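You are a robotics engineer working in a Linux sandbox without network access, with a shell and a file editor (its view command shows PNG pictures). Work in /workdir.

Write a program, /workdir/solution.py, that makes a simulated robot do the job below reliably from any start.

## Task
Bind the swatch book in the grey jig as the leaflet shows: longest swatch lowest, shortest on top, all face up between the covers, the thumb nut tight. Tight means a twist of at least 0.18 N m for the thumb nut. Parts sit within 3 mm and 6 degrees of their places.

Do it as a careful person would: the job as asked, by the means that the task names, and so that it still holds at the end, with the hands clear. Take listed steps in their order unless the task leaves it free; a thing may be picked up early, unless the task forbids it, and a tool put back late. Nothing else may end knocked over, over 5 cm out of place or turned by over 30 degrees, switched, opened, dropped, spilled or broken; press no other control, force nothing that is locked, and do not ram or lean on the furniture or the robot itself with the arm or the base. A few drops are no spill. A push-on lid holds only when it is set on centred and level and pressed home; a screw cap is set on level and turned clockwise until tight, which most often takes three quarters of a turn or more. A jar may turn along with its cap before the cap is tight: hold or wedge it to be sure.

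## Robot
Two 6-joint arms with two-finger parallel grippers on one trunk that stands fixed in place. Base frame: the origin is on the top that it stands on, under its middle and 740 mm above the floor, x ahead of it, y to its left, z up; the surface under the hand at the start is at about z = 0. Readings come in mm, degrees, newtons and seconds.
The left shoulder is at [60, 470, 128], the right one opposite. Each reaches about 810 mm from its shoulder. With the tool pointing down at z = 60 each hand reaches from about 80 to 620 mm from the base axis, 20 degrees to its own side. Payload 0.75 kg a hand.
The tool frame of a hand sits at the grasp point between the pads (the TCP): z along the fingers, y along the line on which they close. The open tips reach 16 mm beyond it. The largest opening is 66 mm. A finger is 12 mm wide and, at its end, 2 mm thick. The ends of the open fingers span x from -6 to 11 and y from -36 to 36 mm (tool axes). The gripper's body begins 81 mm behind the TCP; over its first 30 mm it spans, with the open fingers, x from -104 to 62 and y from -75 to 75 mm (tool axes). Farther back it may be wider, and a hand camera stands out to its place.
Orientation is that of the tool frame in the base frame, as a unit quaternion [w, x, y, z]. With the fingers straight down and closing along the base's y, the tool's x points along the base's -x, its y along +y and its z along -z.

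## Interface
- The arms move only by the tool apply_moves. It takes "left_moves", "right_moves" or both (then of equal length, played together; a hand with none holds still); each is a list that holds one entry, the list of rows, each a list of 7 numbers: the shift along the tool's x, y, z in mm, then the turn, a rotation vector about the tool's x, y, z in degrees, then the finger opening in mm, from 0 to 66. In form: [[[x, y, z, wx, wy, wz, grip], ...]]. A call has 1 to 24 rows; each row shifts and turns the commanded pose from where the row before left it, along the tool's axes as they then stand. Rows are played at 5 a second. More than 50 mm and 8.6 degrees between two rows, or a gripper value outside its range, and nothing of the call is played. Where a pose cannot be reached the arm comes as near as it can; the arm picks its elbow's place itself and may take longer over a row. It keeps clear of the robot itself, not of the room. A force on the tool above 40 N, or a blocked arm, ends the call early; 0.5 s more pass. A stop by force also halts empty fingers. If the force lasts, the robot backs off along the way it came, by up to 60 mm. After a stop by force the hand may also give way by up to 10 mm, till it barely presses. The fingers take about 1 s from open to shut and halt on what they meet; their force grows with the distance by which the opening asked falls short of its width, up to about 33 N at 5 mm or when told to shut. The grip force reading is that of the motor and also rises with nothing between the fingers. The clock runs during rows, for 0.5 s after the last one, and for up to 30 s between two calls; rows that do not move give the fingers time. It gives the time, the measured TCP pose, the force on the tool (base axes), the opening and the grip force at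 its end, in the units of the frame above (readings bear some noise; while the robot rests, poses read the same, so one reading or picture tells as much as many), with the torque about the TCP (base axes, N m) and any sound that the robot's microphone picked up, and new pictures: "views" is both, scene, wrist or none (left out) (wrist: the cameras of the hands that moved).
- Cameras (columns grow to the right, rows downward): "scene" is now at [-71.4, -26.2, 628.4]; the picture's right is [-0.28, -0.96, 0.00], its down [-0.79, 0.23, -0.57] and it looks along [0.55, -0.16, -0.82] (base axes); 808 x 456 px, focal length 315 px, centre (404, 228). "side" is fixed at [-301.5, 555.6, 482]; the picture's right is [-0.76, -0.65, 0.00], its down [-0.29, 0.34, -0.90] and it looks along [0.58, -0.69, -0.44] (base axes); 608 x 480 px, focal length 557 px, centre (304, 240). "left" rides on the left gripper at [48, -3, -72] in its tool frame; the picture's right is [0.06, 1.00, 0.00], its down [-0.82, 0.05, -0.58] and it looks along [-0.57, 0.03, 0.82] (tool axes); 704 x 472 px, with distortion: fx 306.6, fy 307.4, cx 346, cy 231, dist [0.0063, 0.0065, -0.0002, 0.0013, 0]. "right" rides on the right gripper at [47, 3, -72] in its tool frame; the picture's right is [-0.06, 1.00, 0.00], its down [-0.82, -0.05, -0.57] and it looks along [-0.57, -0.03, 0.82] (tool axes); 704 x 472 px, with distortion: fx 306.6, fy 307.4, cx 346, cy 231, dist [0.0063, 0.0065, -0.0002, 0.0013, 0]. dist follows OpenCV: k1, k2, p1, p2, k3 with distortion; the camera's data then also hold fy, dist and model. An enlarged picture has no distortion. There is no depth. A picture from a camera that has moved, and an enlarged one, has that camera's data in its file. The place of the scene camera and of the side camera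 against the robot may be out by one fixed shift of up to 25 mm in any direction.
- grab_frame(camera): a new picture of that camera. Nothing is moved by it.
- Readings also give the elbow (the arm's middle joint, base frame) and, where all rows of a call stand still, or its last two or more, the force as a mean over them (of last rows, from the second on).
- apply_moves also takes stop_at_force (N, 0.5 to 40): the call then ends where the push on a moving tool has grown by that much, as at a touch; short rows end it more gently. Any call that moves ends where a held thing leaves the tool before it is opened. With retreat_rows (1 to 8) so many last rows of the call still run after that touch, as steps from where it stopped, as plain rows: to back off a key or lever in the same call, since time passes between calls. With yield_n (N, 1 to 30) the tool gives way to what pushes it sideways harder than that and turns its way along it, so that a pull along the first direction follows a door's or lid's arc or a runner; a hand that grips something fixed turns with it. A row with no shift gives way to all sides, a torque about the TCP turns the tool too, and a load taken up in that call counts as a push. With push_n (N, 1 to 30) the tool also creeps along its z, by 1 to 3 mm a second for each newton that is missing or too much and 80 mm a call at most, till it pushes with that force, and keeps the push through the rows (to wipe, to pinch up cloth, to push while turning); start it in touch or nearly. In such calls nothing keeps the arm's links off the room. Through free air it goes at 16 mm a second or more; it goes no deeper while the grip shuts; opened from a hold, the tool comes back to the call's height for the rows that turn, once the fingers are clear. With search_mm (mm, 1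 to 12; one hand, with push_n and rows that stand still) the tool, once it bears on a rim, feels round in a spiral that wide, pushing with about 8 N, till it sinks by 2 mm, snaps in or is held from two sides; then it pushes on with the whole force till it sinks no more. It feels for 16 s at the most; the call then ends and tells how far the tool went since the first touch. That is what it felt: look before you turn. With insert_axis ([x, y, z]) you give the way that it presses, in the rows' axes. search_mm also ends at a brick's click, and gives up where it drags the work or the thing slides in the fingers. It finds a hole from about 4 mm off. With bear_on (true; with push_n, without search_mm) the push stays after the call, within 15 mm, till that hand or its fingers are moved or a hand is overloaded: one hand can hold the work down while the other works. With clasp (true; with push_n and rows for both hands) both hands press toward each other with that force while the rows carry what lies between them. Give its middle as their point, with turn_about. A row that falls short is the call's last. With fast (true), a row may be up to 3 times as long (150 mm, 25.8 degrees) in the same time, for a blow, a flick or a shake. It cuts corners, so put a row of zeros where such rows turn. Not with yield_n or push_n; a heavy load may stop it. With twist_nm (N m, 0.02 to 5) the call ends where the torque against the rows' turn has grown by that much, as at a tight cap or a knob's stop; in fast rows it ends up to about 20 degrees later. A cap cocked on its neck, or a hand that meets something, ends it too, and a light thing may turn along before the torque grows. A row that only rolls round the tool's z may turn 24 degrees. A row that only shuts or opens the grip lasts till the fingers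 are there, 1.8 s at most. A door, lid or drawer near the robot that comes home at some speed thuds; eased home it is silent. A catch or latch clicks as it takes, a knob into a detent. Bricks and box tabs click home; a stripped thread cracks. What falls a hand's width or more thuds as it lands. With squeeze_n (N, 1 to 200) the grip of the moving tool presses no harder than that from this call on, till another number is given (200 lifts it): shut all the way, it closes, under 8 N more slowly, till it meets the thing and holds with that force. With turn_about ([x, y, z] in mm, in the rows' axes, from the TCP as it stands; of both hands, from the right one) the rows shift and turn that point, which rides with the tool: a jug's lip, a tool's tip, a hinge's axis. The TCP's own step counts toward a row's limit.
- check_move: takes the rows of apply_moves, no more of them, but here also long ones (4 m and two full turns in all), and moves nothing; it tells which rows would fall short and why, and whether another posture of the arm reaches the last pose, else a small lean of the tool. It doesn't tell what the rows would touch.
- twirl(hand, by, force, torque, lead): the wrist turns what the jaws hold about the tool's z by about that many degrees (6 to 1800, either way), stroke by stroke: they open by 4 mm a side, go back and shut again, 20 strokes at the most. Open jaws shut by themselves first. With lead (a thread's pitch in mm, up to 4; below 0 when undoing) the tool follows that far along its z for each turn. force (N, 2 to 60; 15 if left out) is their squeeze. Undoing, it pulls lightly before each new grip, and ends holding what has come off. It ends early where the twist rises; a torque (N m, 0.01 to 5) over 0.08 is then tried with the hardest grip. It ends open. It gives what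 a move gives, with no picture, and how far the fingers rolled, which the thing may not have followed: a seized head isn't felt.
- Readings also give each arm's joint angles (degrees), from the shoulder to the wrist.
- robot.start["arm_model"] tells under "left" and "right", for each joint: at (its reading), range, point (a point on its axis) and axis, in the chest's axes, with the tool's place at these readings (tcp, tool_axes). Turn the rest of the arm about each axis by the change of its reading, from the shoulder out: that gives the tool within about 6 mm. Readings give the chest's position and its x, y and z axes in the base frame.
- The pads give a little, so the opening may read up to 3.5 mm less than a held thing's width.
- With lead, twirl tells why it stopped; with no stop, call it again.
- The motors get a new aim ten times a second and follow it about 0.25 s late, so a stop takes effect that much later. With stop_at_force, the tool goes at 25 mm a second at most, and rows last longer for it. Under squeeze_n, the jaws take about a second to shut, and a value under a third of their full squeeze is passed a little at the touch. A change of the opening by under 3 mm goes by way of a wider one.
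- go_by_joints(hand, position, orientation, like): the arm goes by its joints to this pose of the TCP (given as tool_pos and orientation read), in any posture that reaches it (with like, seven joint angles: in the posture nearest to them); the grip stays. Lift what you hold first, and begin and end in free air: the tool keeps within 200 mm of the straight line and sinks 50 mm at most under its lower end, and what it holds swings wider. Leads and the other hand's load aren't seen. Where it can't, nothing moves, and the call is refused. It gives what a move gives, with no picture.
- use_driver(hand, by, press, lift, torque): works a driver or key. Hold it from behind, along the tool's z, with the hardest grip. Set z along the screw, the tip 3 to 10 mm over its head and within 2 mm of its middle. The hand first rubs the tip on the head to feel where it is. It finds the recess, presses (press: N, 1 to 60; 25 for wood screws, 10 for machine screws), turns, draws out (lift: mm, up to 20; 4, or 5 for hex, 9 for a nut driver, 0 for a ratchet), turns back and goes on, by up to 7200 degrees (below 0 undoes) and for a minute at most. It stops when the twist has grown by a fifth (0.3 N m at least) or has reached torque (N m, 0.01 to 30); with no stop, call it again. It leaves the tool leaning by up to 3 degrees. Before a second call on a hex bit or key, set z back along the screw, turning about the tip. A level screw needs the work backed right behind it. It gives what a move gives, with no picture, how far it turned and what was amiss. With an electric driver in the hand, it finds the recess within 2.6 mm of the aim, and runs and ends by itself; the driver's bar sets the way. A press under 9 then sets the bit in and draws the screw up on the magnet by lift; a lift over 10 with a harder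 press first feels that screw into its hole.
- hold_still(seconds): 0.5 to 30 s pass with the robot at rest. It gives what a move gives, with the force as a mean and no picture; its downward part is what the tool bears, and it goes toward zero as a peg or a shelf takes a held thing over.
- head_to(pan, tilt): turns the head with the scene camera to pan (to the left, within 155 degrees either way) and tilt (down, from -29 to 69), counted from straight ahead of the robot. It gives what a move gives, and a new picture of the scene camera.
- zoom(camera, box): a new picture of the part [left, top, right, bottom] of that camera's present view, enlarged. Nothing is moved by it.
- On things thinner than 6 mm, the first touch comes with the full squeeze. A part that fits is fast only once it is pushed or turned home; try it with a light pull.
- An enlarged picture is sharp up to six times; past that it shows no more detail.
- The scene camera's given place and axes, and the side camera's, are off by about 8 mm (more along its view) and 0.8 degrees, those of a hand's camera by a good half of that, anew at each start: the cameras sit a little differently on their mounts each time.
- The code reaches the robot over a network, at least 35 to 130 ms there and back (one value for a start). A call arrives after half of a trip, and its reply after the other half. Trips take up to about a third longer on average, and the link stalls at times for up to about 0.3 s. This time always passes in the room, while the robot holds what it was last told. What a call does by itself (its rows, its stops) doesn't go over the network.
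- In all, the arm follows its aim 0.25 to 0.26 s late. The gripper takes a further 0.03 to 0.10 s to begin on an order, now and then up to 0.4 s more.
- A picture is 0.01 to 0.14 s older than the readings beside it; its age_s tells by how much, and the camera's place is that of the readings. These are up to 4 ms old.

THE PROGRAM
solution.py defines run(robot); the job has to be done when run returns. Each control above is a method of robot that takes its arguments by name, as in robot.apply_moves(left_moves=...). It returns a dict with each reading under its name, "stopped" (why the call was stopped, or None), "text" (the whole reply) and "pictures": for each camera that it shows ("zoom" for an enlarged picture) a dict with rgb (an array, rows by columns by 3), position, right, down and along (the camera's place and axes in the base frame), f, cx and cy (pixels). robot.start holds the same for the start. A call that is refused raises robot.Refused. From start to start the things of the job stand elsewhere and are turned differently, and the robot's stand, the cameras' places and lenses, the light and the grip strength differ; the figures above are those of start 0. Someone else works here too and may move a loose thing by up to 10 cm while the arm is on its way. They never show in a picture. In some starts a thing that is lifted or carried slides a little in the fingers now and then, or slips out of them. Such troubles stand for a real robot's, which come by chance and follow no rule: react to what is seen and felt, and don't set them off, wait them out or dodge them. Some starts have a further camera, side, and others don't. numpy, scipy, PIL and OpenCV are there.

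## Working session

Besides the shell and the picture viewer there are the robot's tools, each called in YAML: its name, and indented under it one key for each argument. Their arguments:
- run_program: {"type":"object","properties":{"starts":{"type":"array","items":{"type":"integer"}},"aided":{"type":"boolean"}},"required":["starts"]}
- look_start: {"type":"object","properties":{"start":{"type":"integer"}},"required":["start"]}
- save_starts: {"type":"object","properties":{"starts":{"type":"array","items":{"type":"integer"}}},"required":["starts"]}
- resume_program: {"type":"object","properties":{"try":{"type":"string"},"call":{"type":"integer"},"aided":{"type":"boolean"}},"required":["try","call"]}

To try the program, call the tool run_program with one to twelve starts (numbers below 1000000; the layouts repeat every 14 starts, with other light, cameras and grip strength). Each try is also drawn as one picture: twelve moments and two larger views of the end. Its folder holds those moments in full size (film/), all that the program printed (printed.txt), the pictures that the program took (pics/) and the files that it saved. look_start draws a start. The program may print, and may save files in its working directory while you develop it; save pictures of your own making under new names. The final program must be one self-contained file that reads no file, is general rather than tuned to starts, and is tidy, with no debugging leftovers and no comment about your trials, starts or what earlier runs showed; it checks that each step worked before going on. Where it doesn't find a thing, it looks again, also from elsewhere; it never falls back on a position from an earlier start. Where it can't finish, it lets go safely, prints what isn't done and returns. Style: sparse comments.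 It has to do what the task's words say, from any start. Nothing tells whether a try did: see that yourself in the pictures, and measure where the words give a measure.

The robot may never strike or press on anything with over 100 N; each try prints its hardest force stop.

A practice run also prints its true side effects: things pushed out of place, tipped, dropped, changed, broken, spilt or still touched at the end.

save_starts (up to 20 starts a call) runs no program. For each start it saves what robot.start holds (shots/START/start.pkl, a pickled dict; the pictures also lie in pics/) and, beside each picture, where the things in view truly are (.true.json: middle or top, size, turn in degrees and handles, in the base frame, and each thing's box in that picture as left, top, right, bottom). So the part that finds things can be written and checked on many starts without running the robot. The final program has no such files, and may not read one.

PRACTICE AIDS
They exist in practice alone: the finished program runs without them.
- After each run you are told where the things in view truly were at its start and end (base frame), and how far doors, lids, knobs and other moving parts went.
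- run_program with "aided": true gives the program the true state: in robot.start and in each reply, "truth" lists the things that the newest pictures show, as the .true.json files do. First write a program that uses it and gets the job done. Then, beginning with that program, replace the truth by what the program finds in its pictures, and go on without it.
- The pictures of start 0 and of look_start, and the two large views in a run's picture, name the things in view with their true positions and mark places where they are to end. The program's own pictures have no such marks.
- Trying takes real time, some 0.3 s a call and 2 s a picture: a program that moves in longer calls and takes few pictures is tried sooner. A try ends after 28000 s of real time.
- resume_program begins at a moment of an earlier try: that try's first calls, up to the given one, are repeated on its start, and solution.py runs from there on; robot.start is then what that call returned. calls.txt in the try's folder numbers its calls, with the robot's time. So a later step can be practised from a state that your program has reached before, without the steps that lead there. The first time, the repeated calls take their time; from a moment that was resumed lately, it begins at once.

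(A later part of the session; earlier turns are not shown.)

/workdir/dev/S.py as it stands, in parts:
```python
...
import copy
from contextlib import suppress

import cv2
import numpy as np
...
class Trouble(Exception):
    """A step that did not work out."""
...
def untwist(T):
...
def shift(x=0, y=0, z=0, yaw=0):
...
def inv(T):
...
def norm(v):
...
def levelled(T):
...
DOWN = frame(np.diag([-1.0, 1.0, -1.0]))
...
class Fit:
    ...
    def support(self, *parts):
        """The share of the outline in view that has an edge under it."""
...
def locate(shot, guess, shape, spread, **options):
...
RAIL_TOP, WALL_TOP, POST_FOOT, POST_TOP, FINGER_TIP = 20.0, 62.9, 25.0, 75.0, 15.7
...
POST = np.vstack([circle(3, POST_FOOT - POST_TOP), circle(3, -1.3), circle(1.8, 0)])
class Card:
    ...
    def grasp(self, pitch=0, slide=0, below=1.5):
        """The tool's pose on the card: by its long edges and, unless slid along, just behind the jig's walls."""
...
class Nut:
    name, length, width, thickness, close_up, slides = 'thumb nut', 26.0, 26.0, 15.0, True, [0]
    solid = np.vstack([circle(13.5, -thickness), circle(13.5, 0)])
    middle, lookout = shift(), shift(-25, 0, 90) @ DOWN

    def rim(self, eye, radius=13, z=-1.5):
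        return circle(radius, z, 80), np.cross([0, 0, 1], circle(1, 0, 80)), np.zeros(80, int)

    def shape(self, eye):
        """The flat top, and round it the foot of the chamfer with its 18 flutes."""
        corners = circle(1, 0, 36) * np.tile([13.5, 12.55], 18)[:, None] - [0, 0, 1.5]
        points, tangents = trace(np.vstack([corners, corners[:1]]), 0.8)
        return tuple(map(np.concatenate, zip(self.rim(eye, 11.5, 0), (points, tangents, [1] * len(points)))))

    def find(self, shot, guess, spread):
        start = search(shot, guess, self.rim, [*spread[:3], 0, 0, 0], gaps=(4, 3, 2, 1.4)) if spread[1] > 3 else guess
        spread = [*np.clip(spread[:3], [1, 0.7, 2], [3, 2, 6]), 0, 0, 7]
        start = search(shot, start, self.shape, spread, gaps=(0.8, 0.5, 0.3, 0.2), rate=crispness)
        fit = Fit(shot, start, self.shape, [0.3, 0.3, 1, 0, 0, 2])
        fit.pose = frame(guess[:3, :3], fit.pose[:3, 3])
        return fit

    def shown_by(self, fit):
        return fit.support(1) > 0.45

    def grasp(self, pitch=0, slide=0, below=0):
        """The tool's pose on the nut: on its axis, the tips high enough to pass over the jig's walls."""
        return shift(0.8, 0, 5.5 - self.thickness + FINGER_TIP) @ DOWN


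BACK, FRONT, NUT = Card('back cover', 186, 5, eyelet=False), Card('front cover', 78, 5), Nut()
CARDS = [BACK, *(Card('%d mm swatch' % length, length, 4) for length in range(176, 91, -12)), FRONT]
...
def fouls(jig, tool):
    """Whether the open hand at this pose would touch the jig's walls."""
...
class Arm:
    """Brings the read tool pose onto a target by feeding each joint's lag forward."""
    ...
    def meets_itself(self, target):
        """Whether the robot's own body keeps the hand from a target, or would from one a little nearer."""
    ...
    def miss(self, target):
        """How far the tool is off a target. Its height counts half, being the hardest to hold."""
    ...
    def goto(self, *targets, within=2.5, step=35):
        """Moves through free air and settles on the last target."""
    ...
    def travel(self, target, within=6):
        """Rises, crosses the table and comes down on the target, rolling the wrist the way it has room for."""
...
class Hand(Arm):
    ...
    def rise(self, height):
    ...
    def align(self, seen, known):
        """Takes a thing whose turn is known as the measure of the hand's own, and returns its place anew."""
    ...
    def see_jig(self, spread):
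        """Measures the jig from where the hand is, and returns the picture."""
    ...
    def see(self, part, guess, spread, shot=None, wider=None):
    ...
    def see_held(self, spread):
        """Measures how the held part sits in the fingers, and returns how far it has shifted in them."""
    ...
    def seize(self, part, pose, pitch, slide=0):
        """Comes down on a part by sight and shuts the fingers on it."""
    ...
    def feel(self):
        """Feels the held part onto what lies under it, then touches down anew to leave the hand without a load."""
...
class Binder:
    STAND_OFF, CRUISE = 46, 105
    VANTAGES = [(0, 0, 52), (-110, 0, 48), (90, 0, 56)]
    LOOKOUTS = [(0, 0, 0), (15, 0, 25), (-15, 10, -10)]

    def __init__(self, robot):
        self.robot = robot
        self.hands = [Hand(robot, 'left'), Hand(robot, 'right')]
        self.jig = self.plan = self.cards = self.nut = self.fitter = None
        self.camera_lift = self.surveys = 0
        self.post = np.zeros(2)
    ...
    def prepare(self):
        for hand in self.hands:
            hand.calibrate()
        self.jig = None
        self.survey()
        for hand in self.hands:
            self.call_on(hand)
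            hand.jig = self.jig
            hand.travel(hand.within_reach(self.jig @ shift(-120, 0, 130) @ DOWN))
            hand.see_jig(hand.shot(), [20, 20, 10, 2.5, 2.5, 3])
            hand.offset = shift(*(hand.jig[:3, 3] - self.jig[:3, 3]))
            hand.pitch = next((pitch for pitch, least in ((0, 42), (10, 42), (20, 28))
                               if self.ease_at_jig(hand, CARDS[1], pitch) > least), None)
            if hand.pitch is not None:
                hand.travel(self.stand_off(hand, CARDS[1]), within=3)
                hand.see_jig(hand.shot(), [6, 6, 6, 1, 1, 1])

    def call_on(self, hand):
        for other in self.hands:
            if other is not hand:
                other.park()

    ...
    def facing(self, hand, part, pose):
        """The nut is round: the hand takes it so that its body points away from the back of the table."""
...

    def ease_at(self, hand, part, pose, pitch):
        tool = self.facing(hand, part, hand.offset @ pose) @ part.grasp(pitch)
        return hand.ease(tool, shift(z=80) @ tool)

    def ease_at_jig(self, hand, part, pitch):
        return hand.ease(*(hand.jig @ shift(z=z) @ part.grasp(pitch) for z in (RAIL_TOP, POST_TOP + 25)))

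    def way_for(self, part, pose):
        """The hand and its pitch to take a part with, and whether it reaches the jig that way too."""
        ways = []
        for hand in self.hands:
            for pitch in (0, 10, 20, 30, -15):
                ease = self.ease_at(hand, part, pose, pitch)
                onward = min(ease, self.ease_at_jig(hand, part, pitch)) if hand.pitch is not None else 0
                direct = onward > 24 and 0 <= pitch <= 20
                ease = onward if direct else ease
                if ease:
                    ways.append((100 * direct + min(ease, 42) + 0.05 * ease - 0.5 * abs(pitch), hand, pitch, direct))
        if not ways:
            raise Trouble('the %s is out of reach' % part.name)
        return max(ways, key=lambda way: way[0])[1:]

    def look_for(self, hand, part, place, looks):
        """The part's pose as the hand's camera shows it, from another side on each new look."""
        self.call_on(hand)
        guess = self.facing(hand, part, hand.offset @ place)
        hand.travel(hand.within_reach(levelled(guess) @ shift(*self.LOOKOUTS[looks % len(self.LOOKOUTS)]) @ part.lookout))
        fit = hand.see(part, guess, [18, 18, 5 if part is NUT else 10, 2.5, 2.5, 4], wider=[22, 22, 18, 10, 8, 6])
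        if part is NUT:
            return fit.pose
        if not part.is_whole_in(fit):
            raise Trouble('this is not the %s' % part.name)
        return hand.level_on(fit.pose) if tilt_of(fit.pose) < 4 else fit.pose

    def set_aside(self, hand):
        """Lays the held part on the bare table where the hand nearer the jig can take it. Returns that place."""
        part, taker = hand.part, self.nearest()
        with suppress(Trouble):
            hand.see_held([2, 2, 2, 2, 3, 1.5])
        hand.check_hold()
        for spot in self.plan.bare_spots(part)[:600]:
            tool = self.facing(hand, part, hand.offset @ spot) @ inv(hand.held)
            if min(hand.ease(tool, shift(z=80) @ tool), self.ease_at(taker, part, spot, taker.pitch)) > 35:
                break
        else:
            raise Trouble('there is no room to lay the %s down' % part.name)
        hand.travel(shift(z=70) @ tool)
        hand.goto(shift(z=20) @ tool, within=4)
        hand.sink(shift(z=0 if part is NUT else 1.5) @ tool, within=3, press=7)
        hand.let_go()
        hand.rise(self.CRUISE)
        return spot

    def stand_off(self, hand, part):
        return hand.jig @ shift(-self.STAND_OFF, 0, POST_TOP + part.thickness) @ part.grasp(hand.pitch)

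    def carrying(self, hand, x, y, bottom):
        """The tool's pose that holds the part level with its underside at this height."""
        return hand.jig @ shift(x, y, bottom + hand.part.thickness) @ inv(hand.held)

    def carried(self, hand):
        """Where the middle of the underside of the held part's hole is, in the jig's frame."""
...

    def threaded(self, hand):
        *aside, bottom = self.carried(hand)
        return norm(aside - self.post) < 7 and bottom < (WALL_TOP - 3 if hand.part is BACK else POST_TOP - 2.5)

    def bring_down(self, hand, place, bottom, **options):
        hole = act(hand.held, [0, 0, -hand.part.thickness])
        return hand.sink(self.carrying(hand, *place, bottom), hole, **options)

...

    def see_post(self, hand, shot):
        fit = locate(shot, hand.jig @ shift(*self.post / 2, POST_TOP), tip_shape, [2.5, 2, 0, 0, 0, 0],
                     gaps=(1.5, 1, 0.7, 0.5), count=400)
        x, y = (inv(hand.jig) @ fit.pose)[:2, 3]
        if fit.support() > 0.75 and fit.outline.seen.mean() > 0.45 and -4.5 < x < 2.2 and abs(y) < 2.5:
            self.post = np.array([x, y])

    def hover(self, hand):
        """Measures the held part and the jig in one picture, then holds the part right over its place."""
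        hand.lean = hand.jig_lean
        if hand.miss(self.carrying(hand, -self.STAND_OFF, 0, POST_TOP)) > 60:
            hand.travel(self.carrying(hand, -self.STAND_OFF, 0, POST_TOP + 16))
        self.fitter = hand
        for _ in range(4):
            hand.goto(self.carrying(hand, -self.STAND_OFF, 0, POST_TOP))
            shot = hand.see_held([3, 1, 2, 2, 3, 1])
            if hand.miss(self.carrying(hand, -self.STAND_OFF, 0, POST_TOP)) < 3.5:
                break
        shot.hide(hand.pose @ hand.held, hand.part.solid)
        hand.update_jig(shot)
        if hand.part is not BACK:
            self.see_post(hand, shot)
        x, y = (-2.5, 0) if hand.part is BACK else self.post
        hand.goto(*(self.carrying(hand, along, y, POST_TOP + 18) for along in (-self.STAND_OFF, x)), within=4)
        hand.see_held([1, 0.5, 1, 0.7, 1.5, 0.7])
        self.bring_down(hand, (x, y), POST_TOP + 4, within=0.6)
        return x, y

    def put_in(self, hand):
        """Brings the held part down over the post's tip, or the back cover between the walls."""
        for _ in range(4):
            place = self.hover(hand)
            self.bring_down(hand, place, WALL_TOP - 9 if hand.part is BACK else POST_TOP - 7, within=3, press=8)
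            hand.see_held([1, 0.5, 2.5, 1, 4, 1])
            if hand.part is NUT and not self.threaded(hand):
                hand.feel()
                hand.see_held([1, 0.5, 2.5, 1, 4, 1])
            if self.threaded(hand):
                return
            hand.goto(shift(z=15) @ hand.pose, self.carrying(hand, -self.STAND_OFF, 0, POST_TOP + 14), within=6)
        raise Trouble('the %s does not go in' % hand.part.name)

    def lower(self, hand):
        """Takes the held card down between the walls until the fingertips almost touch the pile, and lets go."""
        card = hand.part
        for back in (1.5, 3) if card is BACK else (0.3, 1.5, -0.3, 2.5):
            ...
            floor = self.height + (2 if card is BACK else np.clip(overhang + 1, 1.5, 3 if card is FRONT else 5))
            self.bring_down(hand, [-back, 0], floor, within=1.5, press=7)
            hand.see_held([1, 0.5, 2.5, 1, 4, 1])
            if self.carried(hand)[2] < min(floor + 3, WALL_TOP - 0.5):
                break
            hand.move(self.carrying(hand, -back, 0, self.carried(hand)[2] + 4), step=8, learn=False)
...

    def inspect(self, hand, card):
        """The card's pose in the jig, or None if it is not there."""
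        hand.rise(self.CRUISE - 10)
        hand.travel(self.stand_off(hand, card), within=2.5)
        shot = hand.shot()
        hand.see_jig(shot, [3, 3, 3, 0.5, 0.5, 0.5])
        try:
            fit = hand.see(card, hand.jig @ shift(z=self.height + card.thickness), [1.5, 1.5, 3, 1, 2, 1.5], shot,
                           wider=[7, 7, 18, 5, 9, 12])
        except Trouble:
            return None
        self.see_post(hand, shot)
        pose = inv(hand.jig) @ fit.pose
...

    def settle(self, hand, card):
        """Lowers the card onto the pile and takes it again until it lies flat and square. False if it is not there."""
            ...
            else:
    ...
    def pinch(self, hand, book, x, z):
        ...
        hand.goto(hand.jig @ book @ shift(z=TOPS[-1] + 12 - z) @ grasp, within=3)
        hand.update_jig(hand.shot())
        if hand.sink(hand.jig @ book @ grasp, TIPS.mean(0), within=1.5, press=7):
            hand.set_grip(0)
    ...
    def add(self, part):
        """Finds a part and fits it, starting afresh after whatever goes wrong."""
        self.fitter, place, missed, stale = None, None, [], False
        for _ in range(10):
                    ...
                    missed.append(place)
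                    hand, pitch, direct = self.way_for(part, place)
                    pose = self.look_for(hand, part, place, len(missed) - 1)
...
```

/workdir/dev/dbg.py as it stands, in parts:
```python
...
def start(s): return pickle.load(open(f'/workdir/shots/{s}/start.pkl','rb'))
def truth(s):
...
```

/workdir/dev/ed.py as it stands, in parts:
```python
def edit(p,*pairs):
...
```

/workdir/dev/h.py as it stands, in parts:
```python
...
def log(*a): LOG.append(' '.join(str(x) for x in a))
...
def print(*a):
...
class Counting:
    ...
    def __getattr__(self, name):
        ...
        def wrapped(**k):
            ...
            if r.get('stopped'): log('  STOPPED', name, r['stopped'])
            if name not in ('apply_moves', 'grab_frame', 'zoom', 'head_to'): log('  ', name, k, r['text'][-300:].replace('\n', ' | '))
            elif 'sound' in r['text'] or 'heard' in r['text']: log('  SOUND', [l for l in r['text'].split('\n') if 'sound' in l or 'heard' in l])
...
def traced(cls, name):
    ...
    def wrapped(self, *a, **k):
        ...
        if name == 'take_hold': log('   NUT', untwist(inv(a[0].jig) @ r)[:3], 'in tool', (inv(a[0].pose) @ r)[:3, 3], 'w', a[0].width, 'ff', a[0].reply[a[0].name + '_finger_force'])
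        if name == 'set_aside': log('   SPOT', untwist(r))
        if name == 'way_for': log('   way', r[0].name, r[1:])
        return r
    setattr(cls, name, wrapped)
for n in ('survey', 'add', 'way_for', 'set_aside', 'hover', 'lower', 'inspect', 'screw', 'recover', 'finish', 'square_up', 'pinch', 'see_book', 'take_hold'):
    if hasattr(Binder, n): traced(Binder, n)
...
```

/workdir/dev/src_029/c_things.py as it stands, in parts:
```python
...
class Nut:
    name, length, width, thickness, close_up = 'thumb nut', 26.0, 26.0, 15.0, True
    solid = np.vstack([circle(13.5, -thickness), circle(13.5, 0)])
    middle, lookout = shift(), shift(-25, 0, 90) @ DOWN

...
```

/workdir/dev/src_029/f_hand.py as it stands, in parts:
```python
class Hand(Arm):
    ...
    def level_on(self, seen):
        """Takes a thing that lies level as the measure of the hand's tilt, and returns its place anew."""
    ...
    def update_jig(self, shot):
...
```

```bash
cd /workdir/dev; python3 - <<'E'
from ed import edit
edit('src/a_geom.py',('from contextlib import suppress\n','from contextlib import suppress\nfrom itertools import product\n'))
edit('src/c_things.py',
('''    name, length, width, thickness, close_up, slides = 'thumb nut', 26.0, 26.0, 15.0, True, [0]
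''','''    name, length, width, thickness, close_up = 'thumb nut', 26.0, 26.0, 15.0, True
    slides = [0, 45, -45, 90]
'''),
('''        """The tool's pose on the nut: on its axis, the tips high enough to pass over the jig's walls."""
        return shift(0.8, 0, 5.5 - self.thickness + FINGER_TIP) @ DOWN
''','''        """The tool's pose on the nut's axis, slid round it, with the tips high enough to pass over the jig's walls."""
        return shift(yaw=slide) @ shift(0.8, 0, 5.5 - self.thickness + FINGER_TIP) @ DOWN
'''))
s=open('src/g_job.py').read()
def between(a,b,new):
    global s
    i=s.index(a); j=s.index(b,i); s=s[:i]+new+s[j:]
s=s.replace('''    STAND_OFF, CRUISE = 46, 105
''','''    CRUISE = 105
    AIMS = [(0, 0), (0, 0), (0, 2), (0, -2), (2, 0), (-2, 0)]
''')
between('''            hand.see_jig(hand.shot(), [20''','''    def call_on''','''            hand.see_jig([20, 20, 10, 2.5, 2.5, 3])
            hand.offset = shift(*(hand.jig[:3, 3] - self.jig[:3, 3]))
            hand.pitch = next((pitch for pitch, least in ((0, 42), (10, 42), (20, 28))
                               if self.ease_at_jig(hand, CARDS[1], pitch) > least), None)

''')
between('''    def ease_at(self''','''    def ease_at_jig''','''    def tool_at(self, hand, part, pose, pitch, slide=0):
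        return self.facing(hand, part, hand.offset @ pose) @ part.grasp(pitch, slide)

    def ease_at(self, hand, tool):
        return hand.ease(tool, shift(z=80) @ tool)

''')
between('''    def way_for''','''    def look_for''','''    def way_for(self, part, pose, failed):
        """The hand to take a part with, its pitch and its slide, and whether it can fit the part held that way."""
        ways = []
        for way in product(self.hands, (0, 10, 20, 30, -15), part.slides):
            hand, pitch, slide = way
            tool = self.tool_at(hand, part, pose, pitch, slide)
            ease = self.ease_at(hand, tool)
            direct = hand.pitch is not None and 0 <= pitch <= 20 and not slide and ease > 24
            onward = self.ease_at_jig(hand, part, pitch) if direct else 0
            direct, ease = onward > 24, min(ease, onward) if onward > 24 else ease
            merit = 100 * direct + min(ease, 42) + 0.05 * ease - 0.5 * abs(pitch) - 0.15 * abs(slide)
            if ease:
                ways.append((merit - 60 * failed.count(way) - 200 * fouls(hand.offset @ self.jig, tool), way, direct, tool))
        for _, way, direct, tool in sorted(ways, key=lambda way: -way[0]):
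            self.call_on(way[0])
            if not way[0].meets_itself(tool):
                return way, direct
        raise Trouble('the %s is out of reach' % part.name)

''')
s=s.replace('''        self.call_on(hand)
        guess = self.facing''','''        guess = self.facing''')
s=s.replace('hand.level_on(fit.pose) if','hand.align(fit.pose, levelled(fit.pose)) if')
s=s.replace('''            if min(hand.ease(tool, shift(z=80) @ tool), self.ease_at(taker, part, spot, taker.pitch)) > 35:
''','''            if min(self.ease_at(hand, tool), self.ease_at(taker, self.tool_at(taker, part, spot, taker.pitch))) > 35:
''')
between('''    def stand_off''','''    def carrying''','')
between('''    def threaded''','''    def bring_down''','''    def threaded(self, hand):
        *aside, bottom = self.carried(hand)
        if hand.part is NUT:
            return norm(aside - self.post) < 3.5 and bottom < POST_TOP - 3
        return norm(aside - self.post) < 7 and bottom < (WALL_TOP - 3 if hand.part is BACK else POST_TOP - 2.5)

''')
between('''    def see_post''','''    def lower''','''    def see_post(self, hand, shot):
        fit = locate(shot, hand.jig @ shift(*self.post / 2, POST_TOP), tip_shape, [2.5, 2, 0, 0, 0, 0],
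                     gaps=(1.5, 1, 0.7, 0.5), count=400)
        x, y = (inv(hand.jig) @ fit.pose)[:2, 3]
        if fit.support() > 0.7 and fit.outline.seen.mean() > 0.45 and -4.5 < x < 3.5 and abs(y) < 3:
            self.post = np.array([x, y])

    def sight(self, hand, part, pitch, back=0):
        """Measures the jig and the post with the empty hand in the very pose in which it will hold the part over them:
        the part hides both, and the arm's errors repeat. Returns the picture."""
        perch = shift(-back, 0, POST_TOP + 10 + part.thickness) @ part.grasp(pitch)
        hand.lean = hand.jig_lean
        hand.rise(self.CRUISE - 10)
        for _ in range(3):
            hand.travel(hand.jig @ perch, within=3)
            shot = hand.see_jig([6, 6, 6, 1.5, 1.5, 1.5])
            if hand.miss(hand.jig @ perch) < 6:
                break
        self.see_post(hand, shot)
        return shot

    def hover(self, hand, place):
        """Measures the part in the fingers and holds it level, just over its place."""
        hand.lean = hand.jig_lean
        for _ in range(3):
            hand.travel(self.carrying(hand, *place, POST_TOP + 18), within=4)
            self.fitter = hand
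            hand.see_held([3, 1, 2, 2, 3, 1])
            if hand.miss(self.carrying(hand, *place, POST_TOP + 18)) < 5:
                break
        self.bring_down(hand, place, POST_TOP + 4, within=0.6)

    def put_in(self, hand):
        """Brings the held part down over the post's tip, or the back cover between the walls."""
        part = hand.part
        for aim in self.AIMS:
            place = np.add((-2.5, 0) if part is BACK else self.post, aim)
            self.hover(hand, place)
            for bottom in {BACK: [WALL_TOP - 9], NUT: [POST_TOP - 7]}.get(part, [POST_TOP - 3, POST_TOP - 8]):
                self.bring_down(hand, place, bottom, within=3, press=5 if part is NUT else 8)
                if hand.see_held([1, 0.5, 2.5, 1, 4, 1]) > 2:  # a card that meets the tip swivels in the fingers
                    break
            if part is NUT and not self.threaded(hand):
                hand.feel()
                hand.see_held([1, 0.5, 2.5, 1, 4, 1])
            if self.threaded(hand):
                return
            hand.goto(shift(z=12) @ hand.pose, within=6)
        raise Trouble('the %s does not go in' % part.name)

''')
s=s.replace('''            self.bring_down(hand, [-back, 0], floor, within=1.5, press=7)
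            hand.see_held([1, 0.5, 2.5, 1, 4, 1])
''','''            self.bring_down(hand, [-back, 0], floor, within=1.5, press=7)
            with suppress(Trouble):  # the card's head may lie in deep shadow
                hand.see_held([1, 0.5, 2.5, 1, 4, 1])
''')
between('''    def inspect''','''    def settle''','''    def inspect(self, hand, card):
        """The card's pose in the jig, or None if it is not there."""
        for back in (0, 45):
            shot = self.sight(hand, card, hand.pitch, back)
            with suppress(Trouble):
                fit = hand.see(card, hand.jig @ shift(z=self.height + card.thickness), [1.5, 1.5, 3, 1, 2, 1.5], shot,
                               wider=[7, 7, 18, 5, 9, 12])
                pose = inv(hand.jig) @ fit.pose
                return pose if pose[2, 3] - card.thickness > self.height - 2.3 else None
        return None

''')
s=s.replace('''        shot = hand.shot()
        hand.see_jig(shot, [4, 4, 4, 1, 1, 1])
''','''        shot = hand.see_jig([4, 4, 4, 1, 1, 1])
''')
s=s.replace('''        hand.update_jig(hand.shot())
''','''        with suppress(Trouble):
            hand.see_jig([4, 4, 4, 0.4, 0.4, 0.4])
''')
s=s.replace('self.fitter, place, missed, stale = None, None, [], False','self.fitter, place, missed, failed, stale = None, None, [], [], False')
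between('''                    hand, pitch, direct = self.way_for''','''                    hand.rise(self.CRUISE)
                    if not direct''','''                    (hand, pitch, slide), direct = self.way_for(part, place, failed)
                    if direct:
                        self.sight(hand, part, pitch)
                    pose = self.look_for(hand, part, place, len(missed) - 1)
                    missed.pop()
                    failed.append((hand, pitch, slide))
                    hand.seize(part, pose, pitch, slide)
                    failed.pop()
''')
open('src/g_job.py','w').write(s)
edit('h.py',("log('   way', r[0].name, r[1:])","log('   way', r[0][0].name, r[0][1:], r[1])"),
("'set_aside', 'hover',","'set_aside', 'sight', 'put_in', 'hover',"),
("        if name == 'set_aside':","        if name == 'sight': log('   POST', self.post, 'jig', untwist(a[0].jig))\n        if name == 'put_in': log('   PUT', untwist(inv(a[0].jig) @ a[0].pose @ a[0].held), 'post', self.post)\n        if name == 'set_aside':"),
("if name not in ('apply_moves', 'grab_frame', 'zoom', 'head_to'): log(","if name == 'check_move':\n                if 'every row' not in r['text']: log('  CHECK', r['text'][:150])\n            elif name not in ('apply_moves', 'grab_frame', 'zoom', 'head_to'): log("))
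E
python3 build.py h.py; python3 -m pyflakes S.py 2>/dev/null | head; grep -n "STAND_OFF\|update_jig\|level_on" S.py
cat > t38.py <<'E'
from dbg import *
class R:
    def __init__(s,st): s.start=st
for n in range(14):
    st=start(n); T=truth(n); b=Binder(R(st))
    if n==0: print({k:v for k,v in T.items() if 'jig' in k or 'front' in k or 'grey sw' in k})
E
python3 t38.py
```

```text
{'grey swatch': {'name': 'grey swatch', 'centre': [246.0, -333.0, 18.0], 'size': [54.0, 176.0, 4.0], 'yaw': -70.0, 'tilt': 0, 'foot_top_z': [16.0, 20.0], 'box': [334, 204, 424, 227]}, 'front cover': {'name': 'front cover', 'centre': [468.0, -219.0, 19.0], 'size': [54.0, 78.0, 5.0], 'yaw': -153.0, 'tilt': 0, 'foot_top_z': [16.0, 21.0], 'box': [243, 196, 278, 212]}}
```

```bash
cd /workdir/dev; cat > t38.py <<'E'
from dbg import *
PY={0:-100,8:-100,12:-100,4:-50,5:-50,7:-50,10:-50,13:-50,1:0,3:0,2:50,6:50,9:50,11:50}
class R:
    def __init__(s,st): s.start=st
Arm.meets_itself=lambda s,t: False
Binder.call_on=lambda s,h: None
for n in range(14):
    st=start(n); T=truth(n); b=Binder(R(st))
    b.jig=shift(325 if n==7 else 375,PY[n],0)
    for h in b.hands:
        h.jig=b.jig
        h.pitch=next((p for p,l in ((0,42),(10,42),(20,28)) if b.ease_at_jig(h,CARDS[1],p)>l),None)
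    out=[]
    for part in CARDS+[NUT]:
        t=[t for t in T.values() if (t['name']==part.name) or ('swatch' in t['name'] and 'swatch' in part.name and abs(max(t['size'])-part.length)<2)]
        if not t: out.append('?'); continue
        t=t[0]
        pose=shift(*t['centre'][:2],15 if part is NUT else 21,t['yaw']+90)@inv(part.middle)
        try:
            (h,p,s),d=b.way_for(part,pose,[]); tool=b.tool_at(h,part,pose,p,s)
            r=norm(tool[:2,3]-h.points[0,:2])
            out.append('%s%d%s%s%s%s'%(h.name[0],p,'/%d'%s if s else '','' if d else '*','!F' if fouls(b.jig,tool) else '','(r%d)'%r if r<215 else ''))
        except Trouble as e: out.append('X')
    print(n,[h.pitch for h in b.hands],*out)
E
python3 t38.py
```

```text
0 [None, 0] l0* r0 l0* r0 r0 l0* r0 r0 r20 r0 r0
1 [0, 0] l0 r0 l0 l0 r0(r200) l0 r0 r0 l0 r0 r0
2 [0, 20] l0 r20 l0 l0 r20 l0 r20 r20 l0 l20 r0*
3 [0, 0] l0 r0 l0 l0 r0 l0 r0 r0 l0 r0 r0
4 [20, 0] l20 r0 l20 r20 r0(r211) l20(r199) r0 r0 l20 r0 r0
5 [20, 0] l10 r0 l20 l20 r0 l20 r0 r0 l20 r0 r0
6 [0, 20] l0 r20 l0 l0 r20 l0 r20 r20 l0 r-15* r0*
7 [10, 0] l0 r0 l10 l10 r0 l10 r0 r0 l10 r0 r0
8 [None, 0] l0* r0 l0* r10 r0 l0* r0 r0 l0* r0 r0
9 [0, 20] l0 r20 l0 l0 r20(r208) l0 l20 r20 l0 r-15/45* r0*
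10 [20, 0] l20 r0 l20 l20 r0 l20(r188) r0 r0 l20 r0 r0
11 [0, 20] l0 r20 l0 l0 r20(r168) l0 r20 r20 l0 r20 r0*
12 [None, 0] l0* r0 l0* r0 r0 l0* r0 r0 l0* r0 r0
13 [20, 0] l20 r0 l20 l20 r0(r206) l20 r0 r0 l20 r0 r0
```

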